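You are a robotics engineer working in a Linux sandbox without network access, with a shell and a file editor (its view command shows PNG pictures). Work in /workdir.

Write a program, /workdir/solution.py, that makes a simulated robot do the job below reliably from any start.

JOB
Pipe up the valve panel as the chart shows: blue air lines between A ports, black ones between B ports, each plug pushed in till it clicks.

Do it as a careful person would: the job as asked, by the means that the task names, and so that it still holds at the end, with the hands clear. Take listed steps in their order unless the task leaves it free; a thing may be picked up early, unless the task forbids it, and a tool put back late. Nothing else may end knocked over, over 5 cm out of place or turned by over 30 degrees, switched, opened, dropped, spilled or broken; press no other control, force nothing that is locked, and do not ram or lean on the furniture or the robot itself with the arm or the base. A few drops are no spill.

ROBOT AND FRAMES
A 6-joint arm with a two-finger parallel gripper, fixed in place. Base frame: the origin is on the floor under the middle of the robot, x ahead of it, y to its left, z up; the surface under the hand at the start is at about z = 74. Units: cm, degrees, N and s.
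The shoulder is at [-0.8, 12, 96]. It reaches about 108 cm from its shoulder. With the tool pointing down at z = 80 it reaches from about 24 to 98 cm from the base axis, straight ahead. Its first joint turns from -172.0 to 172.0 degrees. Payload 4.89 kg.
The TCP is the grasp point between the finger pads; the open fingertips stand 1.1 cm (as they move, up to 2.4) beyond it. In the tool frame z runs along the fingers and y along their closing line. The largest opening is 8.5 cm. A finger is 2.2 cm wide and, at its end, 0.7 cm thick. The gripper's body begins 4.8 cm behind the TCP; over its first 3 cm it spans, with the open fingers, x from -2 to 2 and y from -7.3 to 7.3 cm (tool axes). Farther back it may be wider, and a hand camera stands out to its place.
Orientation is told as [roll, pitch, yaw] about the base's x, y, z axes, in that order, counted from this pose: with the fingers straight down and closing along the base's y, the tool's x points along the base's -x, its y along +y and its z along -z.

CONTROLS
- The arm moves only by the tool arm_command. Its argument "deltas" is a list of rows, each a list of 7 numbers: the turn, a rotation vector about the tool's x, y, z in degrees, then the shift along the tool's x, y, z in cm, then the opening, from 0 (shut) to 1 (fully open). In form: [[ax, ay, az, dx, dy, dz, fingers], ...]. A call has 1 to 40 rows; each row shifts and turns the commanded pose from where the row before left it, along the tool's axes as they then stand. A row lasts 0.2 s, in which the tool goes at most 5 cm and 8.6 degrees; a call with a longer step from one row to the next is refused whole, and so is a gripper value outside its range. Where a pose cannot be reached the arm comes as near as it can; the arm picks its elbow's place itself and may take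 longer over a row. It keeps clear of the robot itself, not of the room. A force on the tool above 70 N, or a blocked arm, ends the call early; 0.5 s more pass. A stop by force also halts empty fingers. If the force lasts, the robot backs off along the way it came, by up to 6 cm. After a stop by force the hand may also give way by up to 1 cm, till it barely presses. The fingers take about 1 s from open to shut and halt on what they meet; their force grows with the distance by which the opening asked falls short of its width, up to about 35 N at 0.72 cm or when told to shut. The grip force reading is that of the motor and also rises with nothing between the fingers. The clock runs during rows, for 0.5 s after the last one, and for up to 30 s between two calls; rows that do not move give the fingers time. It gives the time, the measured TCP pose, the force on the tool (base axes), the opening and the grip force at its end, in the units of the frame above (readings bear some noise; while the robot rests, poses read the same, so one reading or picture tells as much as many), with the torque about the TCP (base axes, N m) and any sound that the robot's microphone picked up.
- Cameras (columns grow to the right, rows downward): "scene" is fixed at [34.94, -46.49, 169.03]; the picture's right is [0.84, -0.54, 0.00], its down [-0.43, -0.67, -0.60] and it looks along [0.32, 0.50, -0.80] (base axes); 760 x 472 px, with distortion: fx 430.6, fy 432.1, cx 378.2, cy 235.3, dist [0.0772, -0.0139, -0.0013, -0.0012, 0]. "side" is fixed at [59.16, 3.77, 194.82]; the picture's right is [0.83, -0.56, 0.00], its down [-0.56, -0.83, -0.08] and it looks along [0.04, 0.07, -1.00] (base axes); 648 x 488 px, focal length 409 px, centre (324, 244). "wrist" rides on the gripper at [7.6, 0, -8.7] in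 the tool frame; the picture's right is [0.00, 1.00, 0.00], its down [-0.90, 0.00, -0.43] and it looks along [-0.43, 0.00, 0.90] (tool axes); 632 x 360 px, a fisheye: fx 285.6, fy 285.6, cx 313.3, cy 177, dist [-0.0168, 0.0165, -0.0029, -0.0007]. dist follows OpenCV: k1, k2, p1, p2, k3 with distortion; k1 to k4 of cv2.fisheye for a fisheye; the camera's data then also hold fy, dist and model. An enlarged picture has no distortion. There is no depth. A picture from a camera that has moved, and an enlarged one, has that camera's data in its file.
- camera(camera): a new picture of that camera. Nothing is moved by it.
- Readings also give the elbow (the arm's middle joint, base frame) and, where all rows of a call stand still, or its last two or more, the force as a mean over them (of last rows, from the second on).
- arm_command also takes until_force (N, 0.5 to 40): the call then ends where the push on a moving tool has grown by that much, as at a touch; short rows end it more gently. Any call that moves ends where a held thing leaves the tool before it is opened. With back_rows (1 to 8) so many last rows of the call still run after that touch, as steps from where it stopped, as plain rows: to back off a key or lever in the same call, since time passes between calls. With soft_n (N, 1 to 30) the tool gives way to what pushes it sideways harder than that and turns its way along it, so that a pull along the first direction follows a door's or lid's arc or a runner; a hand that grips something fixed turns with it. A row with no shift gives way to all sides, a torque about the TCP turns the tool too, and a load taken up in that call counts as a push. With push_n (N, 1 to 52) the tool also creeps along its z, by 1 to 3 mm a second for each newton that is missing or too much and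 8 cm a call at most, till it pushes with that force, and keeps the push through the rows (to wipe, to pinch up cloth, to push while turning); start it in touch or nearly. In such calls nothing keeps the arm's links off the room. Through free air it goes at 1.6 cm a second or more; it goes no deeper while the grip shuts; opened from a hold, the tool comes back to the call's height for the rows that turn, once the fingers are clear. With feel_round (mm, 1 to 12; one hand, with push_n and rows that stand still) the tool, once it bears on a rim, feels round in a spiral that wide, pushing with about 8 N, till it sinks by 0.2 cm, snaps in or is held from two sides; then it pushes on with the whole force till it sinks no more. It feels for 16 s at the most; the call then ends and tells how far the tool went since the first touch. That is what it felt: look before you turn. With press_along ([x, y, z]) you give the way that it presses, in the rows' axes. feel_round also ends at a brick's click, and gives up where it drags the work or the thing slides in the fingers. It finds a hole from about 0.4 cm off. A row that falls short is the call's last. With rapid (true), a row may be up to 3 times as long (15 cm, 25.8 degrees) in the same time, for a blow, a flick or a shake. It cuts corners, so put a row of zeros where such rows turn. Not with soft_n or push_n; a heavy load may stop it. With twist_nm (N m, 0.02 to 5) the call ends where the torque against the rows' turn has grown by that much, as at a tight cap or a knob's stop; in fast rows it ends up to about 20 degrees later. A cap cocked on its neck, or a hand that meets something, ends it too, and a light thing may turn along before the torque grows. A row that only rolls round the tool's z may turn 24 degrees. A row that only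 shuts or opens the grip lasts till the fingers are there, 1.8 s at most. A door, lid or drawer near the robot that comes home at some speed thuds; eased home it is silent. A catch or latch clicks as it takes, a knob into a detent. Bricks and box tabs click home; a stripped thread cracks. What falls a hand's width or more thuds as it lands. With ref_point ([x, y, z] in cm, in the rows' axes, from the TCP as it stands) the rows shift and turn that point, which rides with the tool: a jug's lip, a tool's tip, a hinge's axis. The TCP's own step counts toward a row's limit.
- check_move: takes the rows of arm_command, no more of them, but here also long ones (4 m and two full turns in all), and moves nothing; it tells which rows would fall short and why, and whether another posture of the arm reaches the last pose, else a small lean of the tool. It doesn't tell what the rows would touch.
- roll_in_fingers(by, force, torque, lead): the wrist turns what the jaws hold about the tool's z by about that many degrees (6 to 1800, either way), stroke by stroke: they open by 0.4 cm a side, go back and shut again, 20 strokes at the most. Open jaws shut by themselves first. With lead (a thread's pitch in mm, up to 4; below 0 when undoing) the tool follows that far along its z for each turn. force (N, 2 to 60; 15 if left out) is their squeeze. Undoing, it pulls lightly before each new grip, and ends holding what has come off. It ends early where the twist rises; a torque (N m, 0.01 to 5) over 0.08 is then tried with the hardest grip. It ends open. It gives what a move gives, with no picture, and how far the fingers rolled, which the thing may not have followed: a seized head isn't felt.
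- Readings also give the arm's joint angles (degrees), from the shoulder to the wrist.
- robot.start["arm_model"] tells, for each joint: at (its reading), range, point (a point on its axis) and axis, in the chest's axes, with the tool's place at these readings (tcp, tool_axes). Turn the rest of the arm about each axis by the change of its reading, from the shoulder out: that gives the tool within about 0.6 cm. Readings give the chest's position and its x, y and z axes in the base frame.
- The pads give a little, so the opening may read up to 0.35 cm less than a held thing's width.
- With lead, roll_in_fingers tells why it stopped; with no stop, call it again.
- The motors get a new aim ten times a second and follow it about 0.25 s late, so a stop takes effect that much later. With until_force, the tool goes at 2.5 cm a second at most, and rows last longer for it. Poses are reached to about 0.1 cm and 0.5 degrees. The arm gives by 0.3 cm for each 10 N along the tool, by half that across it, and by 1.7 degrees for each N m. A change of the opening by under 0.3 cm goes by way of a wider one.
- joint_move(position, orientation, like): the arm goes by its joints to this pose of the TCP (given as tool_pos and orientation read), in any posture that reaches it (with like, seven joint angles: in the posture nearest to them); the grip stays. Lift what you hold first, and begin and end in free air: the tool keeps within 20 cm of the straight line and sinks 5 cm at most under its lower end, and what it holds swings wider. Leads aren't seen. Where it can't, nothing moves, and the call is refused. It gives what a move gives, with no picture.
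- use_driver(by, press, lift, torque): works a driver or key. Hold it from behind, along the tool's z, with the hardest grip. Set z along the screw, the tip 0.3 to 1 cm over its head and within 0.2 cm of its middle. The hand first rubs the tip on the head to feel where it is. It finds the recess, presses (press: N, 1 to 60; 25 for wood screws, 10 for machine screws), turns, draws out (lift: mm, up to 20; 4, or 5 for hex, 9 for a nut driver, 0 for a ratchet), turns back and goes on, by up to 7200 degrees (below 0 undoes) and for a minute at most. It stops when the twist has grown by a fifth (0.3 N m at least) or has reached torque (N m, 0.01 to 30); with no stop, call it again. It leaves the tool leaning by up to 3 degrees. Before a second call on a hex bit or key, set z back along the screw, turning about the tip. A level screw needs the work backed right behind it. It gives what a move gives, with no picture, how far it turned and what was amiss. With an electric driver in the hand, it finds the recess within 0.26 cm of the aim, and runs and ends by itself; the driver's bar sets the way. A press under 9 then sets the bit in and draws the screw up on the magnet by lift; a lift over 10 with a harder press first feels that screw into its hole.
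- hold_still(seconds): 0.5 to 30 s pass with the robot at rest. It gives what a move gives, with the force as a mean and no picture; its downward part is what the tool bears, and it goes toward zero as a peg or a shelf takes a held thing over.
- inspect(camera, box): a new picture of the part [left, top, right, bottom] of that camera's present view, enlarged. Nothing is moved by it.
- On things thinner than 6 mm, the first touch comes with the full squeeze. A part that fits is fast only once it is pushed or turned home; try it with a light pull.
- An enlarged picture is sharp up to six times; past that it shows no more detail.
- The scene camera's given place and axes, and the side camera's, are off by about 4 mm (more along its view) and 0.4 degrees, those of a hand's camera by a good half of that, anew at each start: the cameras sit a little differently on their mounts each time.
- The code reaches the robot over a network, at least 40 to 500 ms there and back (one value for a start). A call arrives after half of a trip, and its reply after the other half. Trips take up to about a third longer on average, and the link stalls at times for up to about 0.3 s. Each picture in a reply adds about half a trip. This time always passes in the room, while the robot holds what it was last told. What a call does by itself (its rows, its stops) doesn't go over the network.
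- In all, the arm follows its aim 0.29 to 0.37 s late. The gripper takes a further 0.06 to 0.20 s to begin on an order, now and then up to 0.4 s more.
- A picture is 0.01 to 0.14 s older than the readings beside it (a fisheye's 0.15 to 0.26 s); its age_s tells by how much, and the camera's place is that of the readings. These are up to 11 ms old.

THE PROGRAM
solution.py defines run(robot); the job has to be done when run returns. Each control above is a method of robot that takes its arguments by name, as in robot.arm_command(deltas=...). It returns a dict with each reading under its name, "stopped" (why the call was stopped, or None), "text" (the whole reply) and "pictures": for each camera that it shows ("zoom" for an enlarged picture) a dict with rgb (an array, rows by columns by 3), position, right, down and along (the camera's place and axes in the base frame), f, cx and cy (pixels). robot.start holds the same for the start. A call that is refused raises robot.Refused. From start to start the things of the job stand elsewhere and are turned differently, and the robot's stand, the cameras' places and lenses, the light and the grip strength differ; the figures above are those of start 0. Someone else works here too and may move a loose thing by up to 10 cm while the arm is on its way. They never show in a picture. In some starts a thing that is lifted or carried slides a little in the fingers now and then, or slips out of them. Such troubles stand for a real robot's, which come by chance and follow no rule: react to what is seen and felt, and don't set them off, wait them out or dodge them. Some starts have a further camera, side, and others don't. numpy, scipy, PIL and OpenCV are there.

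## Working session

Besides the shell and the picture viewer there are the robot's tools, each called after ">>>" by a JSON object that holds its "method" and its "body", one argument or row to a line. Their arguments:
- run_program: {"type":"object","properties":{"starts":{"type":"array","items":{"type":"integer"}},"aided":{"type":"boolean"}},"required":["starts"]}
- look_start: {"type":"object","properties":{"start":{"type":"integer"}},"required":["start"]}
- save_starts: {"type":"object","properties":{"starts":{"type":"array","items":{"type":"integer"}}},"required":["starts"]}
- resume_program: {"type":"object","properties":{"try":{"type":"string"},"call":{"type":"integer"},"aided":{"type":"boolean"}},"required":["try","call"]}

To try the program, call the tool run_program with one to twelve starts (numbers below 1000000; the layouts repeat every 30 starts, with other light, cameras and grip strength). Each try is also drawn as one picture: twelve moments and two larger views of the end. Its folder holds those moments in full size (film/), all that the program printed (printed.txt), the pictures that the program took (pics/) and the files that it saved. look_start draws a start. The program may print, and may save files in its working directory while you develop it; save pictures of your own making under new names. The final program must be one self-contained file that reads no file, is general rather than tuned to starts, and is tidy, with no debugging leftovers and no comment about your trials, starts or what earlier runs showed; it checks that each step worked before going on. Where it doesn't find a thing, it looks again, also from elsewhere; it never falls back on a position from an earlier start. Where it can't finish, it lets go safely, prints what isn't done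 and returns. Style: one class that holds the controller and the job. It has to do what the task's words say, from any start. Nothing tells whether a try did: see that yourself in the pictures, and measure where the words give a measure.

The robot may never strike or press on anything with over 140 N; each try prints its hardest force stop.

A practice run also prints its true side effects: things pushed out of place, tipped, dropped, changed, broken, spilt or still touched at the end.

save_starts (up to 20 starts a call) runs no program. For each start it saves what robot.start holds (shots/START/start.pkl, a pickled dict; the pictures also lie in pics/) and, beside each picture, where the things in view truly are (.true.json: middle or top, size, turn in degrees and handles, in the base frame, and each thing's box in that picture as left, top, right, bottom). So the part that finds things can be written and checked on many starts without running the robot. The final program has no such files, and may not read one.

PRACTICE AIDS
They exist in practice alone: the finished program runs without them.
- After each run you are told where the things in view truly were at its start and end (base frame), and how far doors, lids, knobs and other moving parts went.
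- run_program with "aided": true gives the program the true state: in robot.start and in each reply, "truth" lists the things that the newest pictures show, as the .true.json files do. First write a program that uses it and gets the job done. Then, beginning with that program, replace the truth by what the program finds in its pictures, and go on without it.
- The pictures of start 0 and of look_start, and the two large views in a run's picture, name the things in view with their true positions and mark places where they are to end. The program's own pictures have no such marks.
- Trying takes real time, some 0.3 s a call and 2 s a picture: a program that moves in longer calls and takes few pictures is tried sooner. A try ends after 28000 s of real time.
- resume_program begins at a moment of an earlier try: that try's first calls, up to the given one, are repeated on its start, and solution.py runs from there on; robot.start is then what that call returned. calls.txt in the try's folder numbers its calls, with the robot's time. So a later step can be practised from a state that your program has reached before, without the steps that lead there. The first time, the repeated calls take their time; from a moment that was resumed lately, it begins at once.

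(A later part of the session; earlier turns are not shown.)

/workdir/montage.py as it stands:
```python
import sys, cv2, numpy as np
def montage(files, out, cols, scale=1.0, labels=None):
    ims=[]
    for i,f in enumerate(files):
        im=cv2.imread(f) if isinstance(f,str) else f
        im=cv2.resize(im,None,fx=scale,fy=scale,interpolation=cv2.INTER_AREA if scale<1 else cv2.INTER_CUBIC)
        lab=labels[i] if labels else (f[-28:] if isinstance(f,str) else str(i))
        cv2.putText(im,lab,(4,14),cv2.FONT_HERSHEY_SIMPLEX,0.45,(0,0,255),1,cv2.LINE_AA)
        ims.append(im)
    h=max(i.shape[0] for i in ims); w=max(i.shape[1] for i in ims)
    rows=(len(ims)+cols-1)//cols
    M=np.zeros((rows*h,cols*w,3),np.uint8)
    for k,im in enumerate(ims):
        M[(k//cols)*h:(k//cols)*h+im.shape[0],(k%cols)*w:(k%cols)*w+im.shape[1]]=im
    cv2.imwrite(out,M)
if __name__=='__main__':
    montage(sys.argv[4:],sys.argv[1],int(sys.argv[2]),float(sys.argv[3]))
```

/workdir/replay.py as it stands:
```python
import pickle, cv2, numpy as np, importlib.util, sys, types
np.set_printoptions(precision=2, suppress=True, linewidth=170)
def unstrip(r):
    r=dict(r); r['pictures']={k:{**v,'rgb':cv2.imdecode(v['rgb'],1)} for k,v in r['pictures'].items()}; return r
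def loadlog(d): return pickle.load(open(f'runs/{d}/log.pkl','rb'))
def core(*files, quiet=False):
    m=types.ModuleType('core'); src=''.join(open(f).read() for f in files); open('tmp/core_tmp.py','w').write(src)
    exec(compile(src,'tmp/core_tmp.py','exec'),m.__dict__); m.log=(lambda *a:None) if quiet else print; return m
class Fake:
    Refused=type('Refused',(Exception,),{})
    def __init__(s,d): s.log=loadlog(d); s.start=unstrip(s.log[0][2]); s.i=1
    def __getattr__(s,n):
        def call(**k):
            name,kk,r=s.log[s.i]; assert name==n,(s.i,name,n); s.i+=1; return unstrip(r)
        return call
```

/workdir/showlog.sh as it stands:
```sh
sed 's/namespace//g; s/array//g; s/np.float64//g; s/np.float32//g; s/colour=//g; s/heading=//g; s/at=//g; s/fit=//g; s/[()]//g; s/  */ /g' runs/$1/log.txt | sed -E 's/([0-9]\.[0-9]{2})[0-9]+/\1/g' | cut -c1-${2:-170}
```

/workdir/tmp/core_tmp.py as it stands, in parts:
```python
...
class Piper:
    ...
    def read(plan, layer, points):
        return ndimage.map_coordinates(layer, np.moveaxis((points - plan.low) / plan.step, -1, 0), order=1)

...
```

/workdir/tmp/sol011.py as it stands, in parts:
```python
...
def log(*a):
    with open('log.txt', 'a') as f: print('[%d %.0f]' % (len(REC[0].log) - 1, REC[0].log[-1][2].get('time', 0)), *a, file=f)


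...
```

View /workdir/runs/021_start93/film.png

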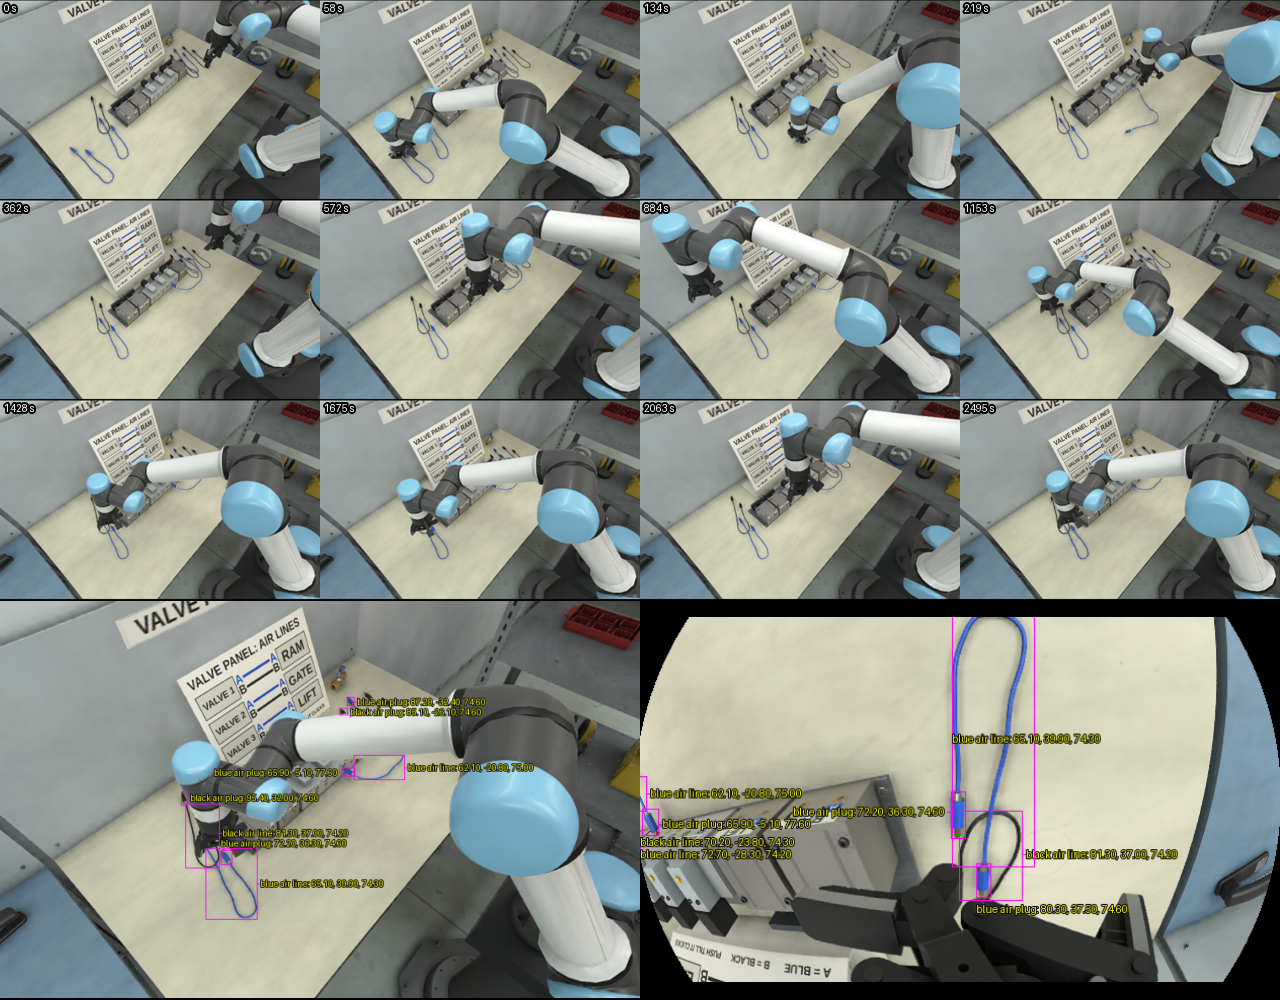

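```bash
cd /workdir && cat > calls.py <<'EOF'
from replay import *
from scipy.spatial.transform import Rotation
L=loadlog(sys.argv[1]); lo,hi=map(int,sys.argv[2:4])
import re
m=re.search(r'calib \d+ \S+ \[([^\]]*)\] (\S+)',open(f'runs/{sys.argv[1]}/log.txt').read()); o=np.array(m[1].split(),float); R=Rotation.from_euler('z',float(m[2]),degrees=True).as_matrix()
for i in range(lo,min(hi+1,len(L))):
    n,k,r=L[i]
    if n!='arm_command': print(i,n); continue
    d=np.array(k['deltas'])
    print(i,'t%.0f'%r['time'],'rows',len(d),'op%.1f'%(d[-1,6]*8.5),{a:b for a,b in k.items() if a!='deltas'} or '',R.T@(np.array(r['tool_pos'])-o),np.round(r['orientation']),'F',R.T@np.array(r['force']),'w',r['gripper_width'],'g',r['grasp_force'],r.get('heard') or '',(r['stopped'] or '')[:70])
EOF
python3 calls.py 021_start93 59 175 | grep -v -E '^[0-9]+ inspect' | cut -c1-230
```

```text
59 t173 rows 31 op0.0  [-12.63  -5.86  94.04] [ 0. -0.  0.] F [ 0.3 -0.2  0.6] w 1.26 g 44.1  
60 t175 rows 10 op0.0  [-8.79 -9.92 80.74] [ 0. -0.  0.] F [-1.  -0.1 -0.5] w 1.26 g 43.5  
62 t177 rows 4 op0.0  [ -3.39 -10.02  79.67] [ 0. -0.  0.] F [0.4 0.4 0.3] w 1.26 g 44.3  
63 t178 rows 2 op0.0  [ -3.39 -10.03  79.68] [ 0. -0.  0.] F [ 0.  -0.2 -0.3] w 1.26 g 43.8  
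64 t179 rows 2 op0.0  [-3.46 -9.94 79.76] [ 0. -0.  0.] F [-0.5  0.6 -0.2] w 1.26 g 43.9  
65 t182 rows 19 op0.0 {'until_force': 18} [-2.18 -9.84 80.2 ] [ 0. -0.  0.] F [1.3 0.9 5.5] w 0.0 g 34.2  stopped in row 12: the force on the tool changed by as much as was ask
66 t184 rows 17 op0.0 {'until_force': 12} [-2.62 -9.86 80.22] [ 0. -1.  0.] F [-1.6  0.6  1.6] w 0.0 g 35.4  stopped in row 4: the held thing left the tool; the commanded pose is 
67 t185 rows 2 op2.7  [-2.58 -9.82 80.11] [ 0. -1.  0.] F [-0.2  0.9  0.8] w 2.69 g 0.1  
68 t186 rows 4 op2.7  [-2.48 -9.94 90.08] [ 0. -1.  0.] F [-0.6  0.3  0. ] w 2.69 g 0.0  
69 t190 rows 12 op8.5  [ -2.21  12.08 100.14] [-0.  6.  0.] F [-0.2  0.9  0.7] w 8.47 g 0.1  
71 t193 rows 12 op8.5  [ -2.16 -12.   100.35] [-0.  6.  0.] F [ 0.3 -0.3  0.9] w 8.47 g 0.0  
73 t195 rows 6 op2.7  [-2.46 -9.82 85.23] [-0.  0.  0.] F [ 0.5  0.2 -0.1] w 2.68 g 0.1  
74 t197 rows 4 op2.7  [-2.41 -9.97 79.31] [-0.  0.  0.] F [-0.2  0.9  0.3] w 2.68 g 0.0  
75 t198 rows 2 op2.7  [-2.42 -9.97 79.49] [-0.  0.  0.] F [-0.6 -0.2  0. ] w 2.68 g 0.0  
76 t200 rows 2 op0.0  [-2.41 -9.92 79.49] [0. 0. 0.] F [-0.1  2.6 -0.9] w 1.27 g 44.1  
77 t202 rows 11 op0.0 {'until_force': 18} [-2.1  -9.9  79.55] [0. 1. 0.] F [-2.2  3.  -0.5] w 1.27 g 43.7  stopped in row 8: the force on the tool changed by as much as was aske
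78 t207 rows 4 op0.0 {'push_n': 22, 'press_along': [-1, 0, 0], 'feel_round': 4} [-1.88 -9.77 80.4 ] [ 3. -0. -0.] F [ 0.3 -1.2  2.1] w 0.0 g 35.5  stopped in row 4: the held thing left the tool; the commanded pose is 
79 t211 rows 17 op0.0 {'until_force': 12} [-6.84 -9.66 80.35] [ 0. -0. -0.] F [-0.4  0.2 -0.7] w 0.0 g 35.7  
80 t214 rows 9 op0.0  [-7.95 -9.96 78.56] [ 0. -0. -0.] F [ 0.1 -0.3  0.4] w 0.0 g 35.1  
81 t216 rows 5 op0.0 {'until_force': 4} [-7.88 -9.94 76.83] [ 0. -0. -0.] F [1.1 0.3 3.1] w 0.0 g 35.4  
82 t218 rows 2 op2.7  [ -7.93 -10.03  76.75] [ 0. -0. -0.] F [ 0.8 -2.1  2.1] w 2.69 g 0.1  
83 t219 rows 4 op2.7  [-7.99 -9.85 86.71] [ 0. -0. -0.] F [ 0.7  0.6 -0.5] w 2.69 g 0.0  
84 t222 rows 12 op8.5  [ -2.08  12.04 100.21] [ 0.  6. -0.] F [0.2 0.6 0.1] w 8.51 g 0.0  
86 t226 rows 12 op8.5  [ -1.95 -11.97 100.08] [ 0.  6. -0.] F [ 1.  -0.2 -0.1] w 8.51 g 0.0  
88 t230 rows 14 op8.5  [-15.72  17.05 106.27] [ 0.  8. -0.] F [ 0.8  0.  -0.5] w 8.51 g 0.0  
90 t233 rows 12 op8.5  [-12.64  43.94 106.21] [ 0.  8. -0.] F [ 0.6 -0.8  0. ] w 8.51 g 0.1  
92 t236 rows 10 op8.5  [  8.09  40.18 107.75] [ 0. -4. -0.] F [0.2 0.3 0.4] w 8.51 g 0.1  
94 t246 rows 24 op8.5  [-17.66 -16.59 106.3 ] [-0.  8.  0.] F [-1.1  0.3  1.4] w 8.51 g 0.0  
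96 t253 rows 18 op2.7  [-15.39  18.34  88.56] [ 0.  0. 68.] F [ 0.1 -0.2  1. ] w 2.68 g 0.1  
98 t256 rows 6 op2.7  [-17.6   12.84  80.92] [ 0.  0. 68.] F [-0.5 -0.6  0. ] w 2.68 g 0.1  
99 t259 rows 12 op2.7 {'until_force': 5} [-17.5   12.98  76.57] [ 0.  0. 68.] F [ 0.3  0.5 -0.6] w 2.68 g 0.0  
100 t260 rows 2 op2.7  [-17.5   12.98  76.58] [ 0.  0. 68.] F [ 0.3 -0.6  0.2] w 2.68 g 0.2  
101 t261 rows 2 op2.7  [-17.51  12.98  76.57] [ 0.  0. 68.] F [ 0.2 -0.1 -0.3] w 2.68 g 0.0  
102 t262 rows 2 op2.7  [-17.64  12.99  76.58] [ 0.  0. 68.] F [ 0.8 -1.6  0.6] w 2.68 g 0.0  
104 t264 rows 2 op2.7  [-17.61  12.82  76.67] [-0. -6. 68.] F [ 0.4 -0.9 -1.1] w 2.68 g 0.2  
106 t266 rows 2 op0.0  [-17.62  12.82  76.66] [-0. -6. 68.] F [-0.2 -0.1  0. ] w 1.41 g 44.0  
107 t267 rows 3 op0.0  [-17.59  12.88  80.6 ] [-0. -6. 68.] F [ 0.6  0.1 -0.2] w 1.41 g 44.1  
108 t280 rows 21 op0.0 {'until_force': 8} [-17.48  12.61 111.  ] [-0. -3. 36.] F [ 2.3 -3.1 -5.1] w 1.41 g 43.9  stopped in row 12: the force on the tool changed by as much as was ask
109 t285 rows 21 op0.0  [-18.09  13.08  78.81] [ 1. -6. 68.] F [-0.3 -0.3 -0.9] w 1.41 g 43.6  
110 t287 rows 2 op2.7  [-18.09  13.08  78.82] [ 1. -6. 68.] F [-1.2  0.8 -0.5] w 2.78 g 0.1  
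111 t288 rows 4 op2.7  [-18.23  12.98  88.75] [ 1. -6. 68.] F [-0.1  0.1 -0.2] w 2.78 g 0.1  
112 t289 rows 1 op2.7 {'until_force': 20} [-18.21  12.97  88.78] [ 1. -6. 68.] F [-0.4  0.6 -0.1] w 2.78 g 0.2  
113 t293 rows 14 op8.5  [-15.87  17.18 106.46] [ 0.  8. -0.] F [-0.3  0.8 -0.1] w 8.47 g 0.1  
115 t296 rows 12 op8.5  [-12.74  44.14 106.55] [ 0.  8. -0.] F [0.5 0.6 0.3] w 8.47 g 0.3  
117 t299 rows 10 op8.5  [  7.93  40.16 107.7 ] [ 0. -3. -0.] F [-0.3  0.1 -0.2] w 8.47 g 0.2  
119 t309 rows 24 op8.5  [-17.76 -16.55 106.29] [ 0.  8. -0.] F [ 0.1  0.3 -1.9] w 8.47 g 0.1  
121 t316 rows 16 op2.7  [-13.12  13.54  88.49] [0. 0. 7.] F [0.4 0.6 0.2] w 2.75 g 0.1  
123 t319 rows 6 op2.7  [-19.29  12.8   81.17] [0. 0. 6.] F [-0.5 -0.  -1.2] w 2.75 g 0.2  
124 t322 rows 12 op2.7 {'until_force': 5} [-19.3   12.93  76.75] [0. 0. 6.] F [ 0.6 -0.3 -0.6] w 2.75 g 0.0  
125 t323 rows 2 op2.7  [-19.3   12.93  76.76] [0. 0. 6.] F [ 0.  -0.2 -0.2] w 2.75 g 0.0  
126 t324 rows 2 op2.7  [-19.15  12.77  76.65] [0. 0. 6.] F [-0.1 -0.2 -0.2] w 2.75 g 0.1  
128 t326 rows 2 op0.0  [-19.16  12.78  76.65] [0. 0. 6.] F [0.4 0.3 0.2] w 1.28 g 43.5  
129 t327 rows 3 op0.0  [-19.09  12.77  80.49] [0. 0. 6.] F [0.6 0.5 0.2] w 1.28 g 44.2  
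130 t340 rows 21 op0.0 {'until_force': 8} [-13.52  14.72 116.25] [ -7. -14.   2.] F [ 2.4 -1.  -0.7] w 0.0 g 0.1 thud stopped in row 12: the force on the tool passed its limit at 325 N (th
131 t341 rows 2 op2.7  [-13.61  14.91 116.32] [  3. -16.  -1.] F [-0.9 -3.6  0.1] w 0.0 g 0.0  
132 t342 rows 4 op2.7  [-13.89  14.43 126.48] [  3. -16.  -1.] F [ 0.3 -1.3  0.6] w 0.0 g 74.9  
133 t343 rows 1 op2.7 {'until_force': 20} [-13.86  14.43 126.4 ] [  3. -16.  -1.] F [0.4 0.3 0.1] w 0.0 g 0.1  
134 t346 rows 10 op8.5  [-15.62  17.64 106.49] [3. 7. 0.] F [0.1 0.9 0.1] w 0.0 g 0.1  
136 t350 rows 12 op8.5  [-12.74  44.54 106.54] [0. 8. 0.] F [-0.8 -2.   2.1] w 0.0 g 4.8  
138 t352 rows 10 op8.5  [  8.01  40.39 108.01] [ 0. -4. -0.] F [0.6 0.5 0.3] w 0.0 g 0.0  
140 t362 rows 24 op8.5  [-17.62 -16.35 106.31] [0. 8. 0.] F [0.1 0.4 0.6] w 0.0 g 0.1  
142 t370 rows 24 op2.7  [ 9.91 30.67 88.55] [  0.   0. -11.] F [-0.4  0.5 -0.7] w 0.0 g 0.2  
144 t373 rows 6 op2.7  [ 4.05 31.73 81.14] [  0.   0. -11.] F [ 0.3 -0.6 -0.7] w 0.0 g 0.1  
145 t376 rows 12 op2.7 {'until_force': 5} [ 4.15 31.76 76.58] [  0.   0. -11.] F [0.6 1.  0.4] w 0.0 g 0.0  
146 t377 rows 2 op2.7  [ 4.16 31.76 76.58] [  0.   0. -11.] F [ 0.3  0.1 -0.8] w 0.0 g 0.1  
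147 t378 rows 2 op2.7  [ 3.98 31.49 76.63] [  0.   0. -11.] F [-0.6  0.3 -0.3] w 0.0 g 0.1  
149 t384 rows 2 op0.0  [ 3.98 31.5  76.63] [  0.   0. -11.] F [ 0.3  0.5 -0.7] w 0.0 g 0.0  
150 t390 rows 2 op2.7  [ 3.98 31.5  76.63] [  0.   0. -11.] F [-0.3  0.2 -0.2] w 0.0 g 0.0  
151 t392 rows 4 op2.7  [ 3.84 31.4  86.58] [  0.   0. -11.] F [0.1 0.5 0.7] w 0.0 g 0.1  
152 t393 rows 1 op2.7 {'until_force': 20} [ 3.86 31.42 88.03] [  0.   0. -11.] F [-0.   0.3  0. ] w 0.0 g 0.0  
153 t396 rows 10 op8.5  [  8.13  40.12 107.72] [ 0. -4. -0.] F [ 0.4 -0.4 -0.8] w 0.0 g 0.2  
155 t399 rows 10 op8.5  [-12.64  44.37 106.53] [ 0.  8. -0.] F [0.6 0.8 0.3] w 0.0 g 0.1  
157 t402 rows 12 op8.5  [-15.5   17.18 106.41] [ 0.  8. -0.] F [-0.1  0.1  0.1] w 0.0 g 0.1  
159 t410 rows 16 op8.5  [-17.91 -20.33 106.2 ] [ 0.  8. -0.] F [-0.3  1.3  0.7] w 0.0 g 0.0  
161 t419 rows 26 op2.7  [19.86 26.96 88.59] [  0.  -0. -26.] F [-0.7 -0.4 -0.6] w 0.0 g 0.0  
163 t421 rows 5 op2.7  [19.9  27.09 81.  ] [  0.  -0. -26.] F [-0.   0.5 -0.6] w 0.0 g 0.0  
164 t424 rows 12 op2.7 {'until_force': 5} [19.88 27.24 76.48] [  0.  -0. -26.] F [0.8 0.2 0.9] w 0.0 g 0.1  
165 t425 rows 2 op2.7  [19.9  27.24 76.5 ] [  0.  -0. -26.] F [ 0.1 -0.2  0.3] w 0.0 g 0.2  
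166 t426 rows 2 op2.7  [19.97 27.17 76.48] [  0.  -0. -26.] F [-0.6 -0.1 -0.8] w 0.0 g 0.0  
167 t428 rows 2 op2.7  [19.99 26.96 76.57] [  0.  -0. -26.] F [-0.9 -0.6  0.2] w 0.0 g 0.1  
168 t429 rows 2 op2.7  [19.99 27.09 76.59] [  0.  -0. -26.] F [0.2 0.4 0.1] w 0.0 g 0.1  
170 t435 rows 2 op0.0  [19.99 27.08 76.6 ] [  0.  -0. -26.] F [ 0.1 -0.3 -0.6] w 0.0 g 0.2  
171 t441 rows 2 op2.7  [19.99 27.08 76.6 ] [  0.  -0. -26.] F [-0.3 -0.4 -1.2] w 0.0 g 0.0  
172 t442 rows 4 op2.7  [19.82 27.08 86.58] [  0.  -0. -26.] F [ 0.  -0.2 -0.8] w 0.0 g 0.1  
173 t444 rows 1 op2.7 {'until_force': 20} [19.81 27.08 87.92] [  0.  -0. -26.] F [ 0.1 -0.2  0.1] w 0.0 g 0.0  
174 t447 rows 12 op8.5  [  8.08  40.1  107.67] [ 0. -4. -0.] F [-0.4 -1.  -1.1] w 0.0 g 0.1  
```

```bash
cd /workdir && python3 - <<'EOF'
from replay import *
L=loadlog('021_start93')
for i in (65,66,78,108,130): print(i,L[i][2]['text'][:900],'\n')
EOF
sh showlog.sh 021_start93 200 | sed -n '/^\[59 /,/^\[131/p' | grep -v -E 'clutter|trace|options'; cat pics.py; python3 pics.py 021_start93 tmp/m.png 4 0.6 32 54 61 72 87 95 103 105 120 122 127 135
```

```text
65 time: 182.5
tool_pos: [65.33, -4.96, 80.35]
orientation: [0.1, -0.5, 0.1]
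force: [1.3, 0.9, 5.5]
torque: [0.04, -0.11, -0.03]
gripper_width: 0.0
grasp_force: 34.2
joint angles: [-17.9, 29.5, 0.0, 107.2, 137.2, 89.7, -18.0]
elbow: [26.13, -5.85, 133.06]
joints allow a turn about the tool's z of: [190.0, -150.0]
chest position: [-0.02, 0.01, 96.01]
chest axes: [[1.0, 0.0, 0.0001], [0.0, 1.0, 0.0], [-0.0001, 0.0, 1.0]]
stopped in row 12: the force on the tool changed by as much as was asked; the commanded pose now lies on the row's line, as far along as the tool got 

66 time: 183.8
tool_pos: [64.89, -4.98, 80.37]
orientation: [0.2, -0.7, 0.1]
force: [-1.6, 0.6, 1.6]
torque: [0.01, 0.04, 0.04]
gripper_width: 0.0
grasp_force: 35.4
joint angles: [-18.1, 29.0, 0.0, 108.1, 137.6, 89.6, -18.2]
elbow: [25.89, -5.76, 133.15]
joints allow a turn about the tool's z of: [190.0, -150.0]
chest position: [-0.03, 0.01, 96.01]
chest axes: [[1.0, 0.0, 0.0001], [0.0, 1.0, 0.0], [-0.0001, 0.0, 1.0]]
stopped in row 4: the held thing left the tool; the commanded pose is now the measured one 

78 time: 207.3
tool_pos: [65.63, -4.89, 80.55]
orientation: [3.1, -0.2, -0.1]
force: [0.3, -1.2, 2.1]
mean force: [-7.6, 3.74, 1.74]
torque: [-0.04, -0.05, 0.01]
gripper_width: 0.0
grasp_force: 35.5
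joint angles: [-18.9, 29.6, 0.0, 106.2, 135.0, 87.0, -18.8]
elbow: [25.96, -6.19, 132.76]
joints allow a turn about the tool's z of: [190.0, -150.0]
the tool went since the first touch: [0.23, 0.15, 0.87]
chest position: [-0.02, 0.01, 96.01]
chest axes: [[1.0, 0.0, 0.0], [0.0, 1.0, 0.0], [0.0, 0.0, 1.0]]
stopped in row 4: the held thing left the tool; the commanded pose is now the measured one 

108 time: 280.3
tool_pos: [50.05, 17.51, 111.15]
orientation: [-0.4, -3.4, 35.6]
force: [2.3, -3.1, -5.1]
torque: [0.0, -0.12, 0.13]
gripper_width: 1.41
grasp_force: 43.9
joint angles: [4.6, -6.9, 0.0, 101.9, 98.2, 88.6, -31.0]
elbow: [1.0, 0.28, 138.09]
joints allow a turn about the tool's z of: [200.0, -140.0]
chest position: [0.0, 0.01, 96.01]
chest axes: [[1.0, 0.0, -0.0002], [0.0, 1.0, 0.0001], [0.0002, -0.0001, 1.0]]
stopped in row 12: the force on the tool changed by as much as was asked; the commanded pose now lies on the row's line, as far along as the tool got 

130 time: 339.8
tool_pos: [54.02, 19.61, 116.4]
orientation: [-6.9, -14.3, 1.7]
force: [2.4, -1.0, -0.7]
torque: [0.05, 0.19, -0.03]
gripper_width: 0.0
grasp_force: 0.1
joint angles: [11.9, -4.4, 0.0, 95.8, 104.2, 99.4, 10.0]
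elbow: [2.68, 0.19, 138.33]
joints allow a turn about the tool's z of: [160.0, -180.0]
chest position: [0.06, -0.12, 96.0]
chest axes: [[1.0, -0.0004, -0.0006], [0.0004, 1.0, 0.0012], [0.0006, -0.0012, 1.0]]
heard: thud
stops so far: 1, the hardest at 325 N
stopped in row 12: the force on the tool passed its limit at 325 N (the readings are from after the stop); the commanded pose is now the measured one 

[59 173] laid [-18. 16.] [-12.7 16. 115.9 0. 0. ] 1.26
[61 0] pin 1.64 2.56 0.91
[61 0] hold 2.55 0.14
[64 179] pre 8 [ -1.8 -10. 79.7 0. 0. ] [-3.46 -9.94 79.76] 1.26
[65 182] push False [-2.18 -9.84 80.2 ] [1.3 0.9 5.5] True
[72 0] port 8 1.0 0.61
[77 202] push False [-2.1 -9.9 79.55] [-2.2 3. -0.5] True
[78 207] feel False [-1.88 -9.77 80.4 ] [-7.6 3.73 1.74]
[79 211] put down [ -8. -10. 76.57 -0. 0. ]
[95 0] line 2, 8 8 [-6.81, 1, 8, [-18., 16.], -4.81, -1, 2, [-18. , -11.5]]
[97 0] pick 0, [-17.36, 13.63], 68.0, 0.99, hose=[], shape=0, 2, dtype=float64 [-17.62 12.98 76.57 68. -0. ]
[103 0] pin 1.7 2.72 1.02
[103 0] tilt [-17.69 12.8 76.62 68. -5.76]
[105 0] pin 1.42 2.28 0.86
[106 266] shut 1.41 [-17.62 12.82 76.66] [ 0.05 -0.19 -0.1 ]
[106 266] top [-17.69 12.8 137.9 0. 0. ]
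[108 280] snag stopped in row 12: the force on the tool changed by as much as was asked; the commanded pose now lies on the row's line, as far along as the tool got [-17.48 12.61 111. ] [ 2.3 -3.1 -5.
[111 288] TROUBLE a line was caught, or slipped, as it was lifted
[120 0] line 2, 8 8 [-6.81, 1, 8, [-18., 16.], -4.81, -1, 2, [-18. , -13.5]]
[122 0] pick 0, [-18.38, 12.84], 6.0, 0.96, hose=[], shape=0, 2, dtype=float64 [-19.07 12.76 76.57 6. -0. ]
[127 0] pin 1.5 2.4 0.89
[128 326] shut 1.28 [-19.16 12.78 76.65] [0.27 0.05 0. ]
[128 326] top [-18.94 12.66 137.9 0. 0. ]
[130 340] snag stopped in row 12: the force on the tool passed its limit at 325 N the readings are from after the stop; the commanded pose is now the measured one [-13.51 14.72 116.25] [ 2.4 -1. -0.7]
[132 342] TROUBLE a line was caught, or slipped, as it was lifted
[141 0] line 2, 8 8 [-6.81, 1, 8, [-18., 16.], -4.81, -1, 2, [-18. , -11.5]]
[143 0] pick 0, [ 4.67, 31.33], -11.0, 1.0, hose=[], shape=0, 2, dtype=float64 [ 3.98 31.47 76.57 -11. -0. ]
[148 0] pin 1.52 2.36 0.83
[149 384] shut 0.0 [ 3.98 31.51 76.63] [ 0.08 -0.02 0.09]
[151 392] TROUBLE a plug was not caught cleanly
[160 0] line 3, 9 9 [-6.81, 1, 9, [-18. , 12.2], -4.81, -1, 3, [-18. , -15.3]]
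[162 0] pick 1, [20.57, 26.76], -26.0, 0.95, hose=[], shape=0, 2, dtype=float64 [ 19.94 27.07 76.57 -26. -0. ]
[169 0] pin 1.40 2.26 0.86
[170 435] shut 0.0 [19.99 27.08 76.6 ] [-0.1 0.11 0.1 ]
[172 442] TROUBLE a plug was not caught cleanly
[185 474] pinch [-2.37 32.55 76.57 -3. 0. ] [-2.21 32.61 76.05] 0.0 [ 0.04 -0.01 -0.08] 0.1
[187 482] TROUBLE a hose was not caught cleanly
[201 514] pinch [ -0.42 32.33 76.57 -10. 0. ] [-0.41 32.34 76.04] 0.0 [-0.07 -0. -0.05] 0.0
[203 522] TROUBLE a hose was not caught cleanly
[216 554] pinch [ 2.92 34.97 76.57 -16. 0. ] [ 3.04 35.02 76.07] 0.0 [0.05 0.05 0.03] 0.0
[218 561] TROUBLE a hose was not caught cleanly
[232 593] pinch [-4.34 32.69 76.57 -9. 0. ] [-4.31 32.78 75.85] 0.0 [-0.12 -0.01 -0.02] 0.1
[234 601] TROUBLE a hose was not caught cleanly
[248 634] pinch [ 1.25 35.64 76.57 -23. 0. ] [ 1.35 35.7 76. ] 0.0 [0.03 0.09 0. ] 0.0
[250 641] TROUBLE a hose was not caught cleanly
[263 672] pinch [ -6.26 33.2 76.57 -15. 0. ] [-6.11 33.31 76.1 ] 0.0 [ 0.03 -0.05 -0.01] 0.0
[265 679] TROUBLE a hose was not caught cleanly
[278 710] pinch [ -0.71 36.32 76.57 -14. 0. ] [-0.62 36.31 76.17] 0.0 [ 0.06 0.01 -0.02] 0.1
[280 718] TROUBLE a hose was not caught cleanly
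[293 749] pinch [ -8.31 33.52 76.57 -22.01 0. ] [-8.23 33.63 76.02] 0.0 [0.01 0.09 0. ] 0.1
[295 756] TROUBLE a hose was not caught cleanly
[308 787] pinch [ -2.82 36.72 76.57 -10. 0. ] [-2.81 36.87 76.24] 0.0 [ 0.08 0.08 -0.03] 0.1
[310 795] TROUBLE a hose was not caught cleanly
[323 826] pinch [-10.03 34.59 76.57 -35. 0. ] [-9.96 34.65 76.08] 0.0 [ 0.07 -0.04 0.05] 0.1
[325 833] TROUBLE a hose was not caught cleanly
[338 865] pinch [ -4.57 37.29 76.57 -19. 0. ] [-4.46 37.32 76.18] 0.0 [0.11 0.03 0.02] 0.0
[340 872] TROUBLE a hose was not caught cleanly
[349 0] line 2, 8 8 [-6.81, 1, 8, [-18., 16.], -4.81, -1, 2, [-18. , -11.5]]
[351 0] pick 0, [ 4.66, 31.31], -11.0, 1.0, hose=[], shape=0, 2, dtype=float64 [ 3.98 31.44 76.57 -11. -0. ]
[357 0] pin 0.70 1.44 0.73
[357 0] tilt [ 4.08 31.42 76.68 -11. 3.2 ]
[361 0] pin 0.70 1.04 0.33
[362 918] shut 0.0 [ 4.16 31.38 76.68] [-0.03 -0.07 -0.05]
[364 926] TROUBLE a plug was not caught cleanly
[378 957] pinch [ -6.54 38.13 76.57 -23. 0. ] [-6.45 38.05 75.95] 0.0 [-0.08 -0.02 -0.1 ] 0.0
[380 965] TROUBLE a hose was not caught cleanly
[393 996] pinch [-11.43 35.97 76.57 -68.95 0. ] [-11.31 36.11 76.08] 0.0 [ 0.08 -0.09 0. ] 0.0
[395 1003] TROUBLE a hose was not caught cleanly
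[408 1035] pinch [-9.34 38.97 76.57 4.96 0. ] [-9.29 39. 76.05] 0.0 [-0.03 0.04 0.01] 0.0
[410 1042] TROUBLE a hose was not caught cleanly
[423 1074] pinch [-10.99 37.87 76.57 54.03 0. ] [-10.89 38.02 76.05] 0.0 [ 0.07 -0.05 0.09] 0.1
[425 1081] TROUBLE a hose was not caught cleanly
[438 1112] pinch [ 20.6 30.51 76.57 -23. 0. ] [20.8 30.64 76.15] 0.0 [0.07 0.05 0.01] 0.0
[440 1120] TROUBLE a hose was not caught cleanly
[454 1153] pinch [ 19.07 31.42 76.57 -23. 0. ] [19.15 31.48 75.96] 0.0 [-0.11 -0. 0.08] 0.2
[456 1160] TROUBLE a hose was not caught cleanly
[465 0] line 3, 9 9 [-6.81, 1, 9, [-18. , 12.2], -4.81, -1, 3, [-18. , -15.3]]
[467 0] pick 1, [20.56, 26.78], -26.0, 0.96, hose=[], shape=0, 2, dtype=float64 [ 19.93 27.08 76.57 -26. -0. ]
[473 0] pin 0.70 1.16 0.45
[474 1203] shut 0.0 [19.97 27.15 76.62] [ 0.03 -0.03 0.03]
[476 1211] TROUBLE a plug was not caught cleanly
[489 1243] pinch [ 17.29 32.14 76.57 -27. 0. ] [17.5 32.25 76.3 ] 0.0 [-0.04 0.06 -0.01] 0.1
[491 1251] TROUBLE a hose was not caught cleanly
[505 1283] pinch [ 11.22 35.76 76.57 -26. 0. ] [11.28 35.75 76.15] 0.0 [ 0.04 -0.06 -0.11] 0.0
[507 1290] TROUBLE a hose was not caught cleanly
[521 1323] pinch [ 9.56 36.47 76.57 -16. 0. ] [ 9.68 36.58 76.2 ] 0.0 [ 0.04 -0.02 0.06] 0.1
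[523 1331] TROUBLE a hose was not caught cleanly
[537 1363] pinch [ 7.42 36.61 76.57 12. 0. ] [ 7.64 36.55 76.26] 0.0 [-0.05 0.04 0.01] 0.1
[539 1371] TROUBLE a hose was not caught cleanly
[553 1402] pinch [-2.29 32.53 76.57 -3. 0. ] [-2.1 32.61 76.07] 0.0 [0.05 0.07 0.13] 0.0
[555 1410] TROUBLE a hose was not caught cleanly
[569 1442] pinch [ -0.34 32.4 76.57 -10. 0. ] [-0.25 32.45 76. ] 0.0 [-0.01 -0.06 -0.01] 0.0
[571 1450] TROUBLE a hose was not caught cleanly
[585 1482] pinch [-4.33 32.76 76.57 -9. 0. ] [-4.16 32.76 76.16] 0.0 [ 0. -0.03 0. ] 0.0
[587 1489] TROUBLE a hose was not caught cleanly
[601 1520] pinch [ 2.84 34.86 76.57 -21. 0. ] [ 2.97 34.98 76.08] 0.0 [-0.05 0.01 -0.04] 0.0
[603 1527] TROUBLE a hose was not caught cleanly
[617 1558] pinch [ 1.05 35.72 76.57 -18. 0. ] [ 1.21 35.79 76.28] 0.0 [-0.03 0.01 -0.04] 0.1
[619 1566] TROUBLE a hose was not caught cleanly
[632 1596] pinch [ -6.32 33.12 76.57 -14. 0. ] [-6.12 33.28 76.11] 0.0 [-0.09 0.02 -0.12] 0.1
[634 1603] TROUBLE a hose was not caught cleanly
[643 0] line 2, 8 8 [-6.81, 1, 8, [-18., 16.], -4.81, -1, 2, [-18. , -11.5]]
[645 0] pick 0, [12.76, 32.55], -11.0, 1.0, hose=[], shape=0, 2, dtype=float64 [ 12.07 32.68 76.57 -11. -0. ]
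[651 0] pin 0.70 1.14 0.44
[651 0] tilt [ 12.52 32.6 76.96 -11. 12.8 ]
[655 0] pin 0.70 1.42 0.71
[655 0] tilt [ 12.63 32.57 77.04 -11. 16. ]
[658 1651] shut 0.0 [12.73 32.51 77.15] [ 0.01 -0.04 -0.01]
[660 1658] TROUBLE a plug was not caught cleanly
[674 1689] pinch [ -0.66 36.19 76.57 -15. 0. ] [-0.79 36.22 76.38] 0.0 [-0.03 0.03 -0.16] 0.0
[676 1697] TROUBLE a hose was not caught cleanly
[689 1727] pinch [ -8.26 33.56 76.57 -21. 0. ] [-8.3 33.52 76.06] 0.0 [ 0.01 -0.07 0.12] 0.0
[691 1735] TROUBLE a hose was not caught cleanly
[704 1765] pinch [ -2.66 36.7 76.57 -15. 0. ] [-2.65 36.76 76.13] 0.0 [ 0.14 0.02 -0.03] 0.0
[706 1772] TROUBLE a hose was not caught cleanly
[720 1804] pinch [-10.05 34.51 76.57 -34. 0. ] [-9.96 34.54 76.17] 0.0 [ 0.09 0. -0.07] 0.0
[722 1812] TROUBLE a hose was not caught cleanly
[736 1844] pinch [ -4.7 37.35 76.57 -26. 0. ] [-4.67 37.33 76.11] 0.0 [0.09 0.03 0.12] 0.1
[738 1851] TROUBLE a hose was not caught cleanly
[751 1882] pinch [-11.3 36. 76.57 -74.03 0. ] [-11.4 35.95 75.93] 0.0 [ 0.05 -0.01 -0.11] 0.2
[753 1890] TROUBLE a hose was not caught cleanly
[766 1922] pinch [ -6.3 38.06 76.57 -25. 0. ] [-6.35 37.98 76.05] 0.0 [ 0.01 -0.1 0.02] 0.0
[768 1929] TROUBLE a hose was not caught cleanly
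[777 0] line 2, 8 8 [-6.81, 1, 8, [-18., 16.], -4.81, -1, 2, [-18. , -11.5]]
[779 0] pick 0, [ 4.66, 31.34], -11.0, 1.0, hose=[], shape=0, 2, dtype=float64 [ 3.97 31.47 76.57 -11. -0. ]
[784 0] pin 0.70 2.22 1.52
[784 0] tilt [ 3.41 31.58 76.66 -11. -18. ]
[787 0] pin 0.70 2.04 1.33
[788 1973] shut 0.0 [ 3.36 31.54 76.62] [-0.05 0.04 0.03]
[790 1980] TROUBLE a plug was not caught cleanly
[803 2010] pinch [-10.84 38.01 76.57 51. 0. ] [-10.85 38.1 76.24] 0.0 [ 0.09 -0.09 0.09] 0.0
[805 2018] TROUBLE a hose was not caught cleanly
[818 2048] pinch [-9.34 38.9 76.57 7.98 0. ] [-9.36 38.92 76.17] 0.0 [0.04 0. 0.02] 0.2
[820 2056] TROUBLE a hose was not caught cleanly
[833 2087] pinch [ 20.85 30.38 76.57 -32. 0. ] [20.9 30.29 76.07] 0.0 [-0.06 -0.06 -0.07] 0.1
[835 2094] TROUBLE a hose was not caught cleanly
[848 2126] pinch [ 18.94 31.41 76.57 -23. 0. ] [18.99 31.28 76.05] 0.0 [-0.06 -0.11 -0.03] 0.1
[850 2134] TROUBLE a hose was not caught cleanly
[859 0] line 3, 9 9 [-6.81, 1, 9, [-18. , 12.2], -4.81, -1, 3, [-18. , -15.3]]
[861 0] pick 1, [20.58, 26.72], -26.0, 0.95, hose=[], shape=0, 2, dtype=float64 [ 19.95 27.03 76.57 -26. -0. ]
[865 0] pin 0.70 1.34 0.64
[865 0] tilt [ 20.15 26.93 76.78 -26. 6.4 ]
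[868 0] pin 0.72 1.26 0.54
[869 2174] shut 0.0 [20.15 26.87 76.75] [-0.04 0.13 -0.08]
[871 2182] TROUBLE a plug was not caught cleanly
[884 2213] pinch [ 17.22 32.17 76.57 -25. 0. ] [17.28 32.16 76.08] 0.0 [-0.07 -0.12 -0.07] 0.0
[886 2220] TROUBLE a hose was not caught cleanly
[900 2252] pinch [ 8.31 31.22 76.57 -24. 0. ] [ 8.34 31.17 76.21] 0.0 [0.04 0. 0.04] 0.0
[902 2260] TROUBLE a hose was not caught cleanly
[916 2291] pinch [ 11.31 35.89 76.57 -28. 0. ] [11.33 35.91 76. ] 0.0 [ 0.05 -0.03 0.14] 0.0
[918 2299] TROUBLE a hose was not caught cleanly
[932 2330] pinch [ 9.47 36.52 76.57 -12. 0. ] [ 9.54 36.47 75.98] 0.0 [ 0. -0.07 -0.04] 0.1
[934 2338] TROUBLE a hose was not caught cleanly
[947 2368] pinch [ 7.48 36.62 76.57 6.99 0. ] [ 7.53 36.58 76.15] 0.0 [ 0.1 0. -0.01] 0.0
[949 2376] TROUBLE a hose was not caught cleanly
[964 2408] pinch [-2.33 32.53 76.57 -3. 0. ] [-2.32 32.54 76.2 ] 0.0 [0.04 0.04 0.06] 0.1
[966 2416] TROUBLE a hose was not caught cleanly
[980 2447] pinch [ 5.83 35.96 76.57 50. 0. ] [ 5.98 35.95 76.04] 0.0 [ 0.03 0.04 -0.06] 0.1
[982 2455] TROUBLE a hose was not caught cleanly
[996 2486] pinch [ -0.38 32.39 76.57 -10. 0. ] [-0.28 32.22 76.05] 0.0 [ 0.04 -0.07 0.01] 0.1
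[998 2493] TROUBLE a hose was not caught cleanly
import sys
from replay import *
from montage import montage
# usage: pics.py run out cols scale idx...
L=loadlog(sys.argv[1]); ims=[];labs=[]
for a in sys.argv[5:]:
    i=int(a); r=unstrip(L[i][2])
    for k,v in r['pictures'].items(): ims.append(v['rgb'][...,::-1].copy()); labs.append(f'{i} {k}')
montage(ims,sys.argv[2],int(sys.argv[3]),float(sys.argv[4]),labs)
```

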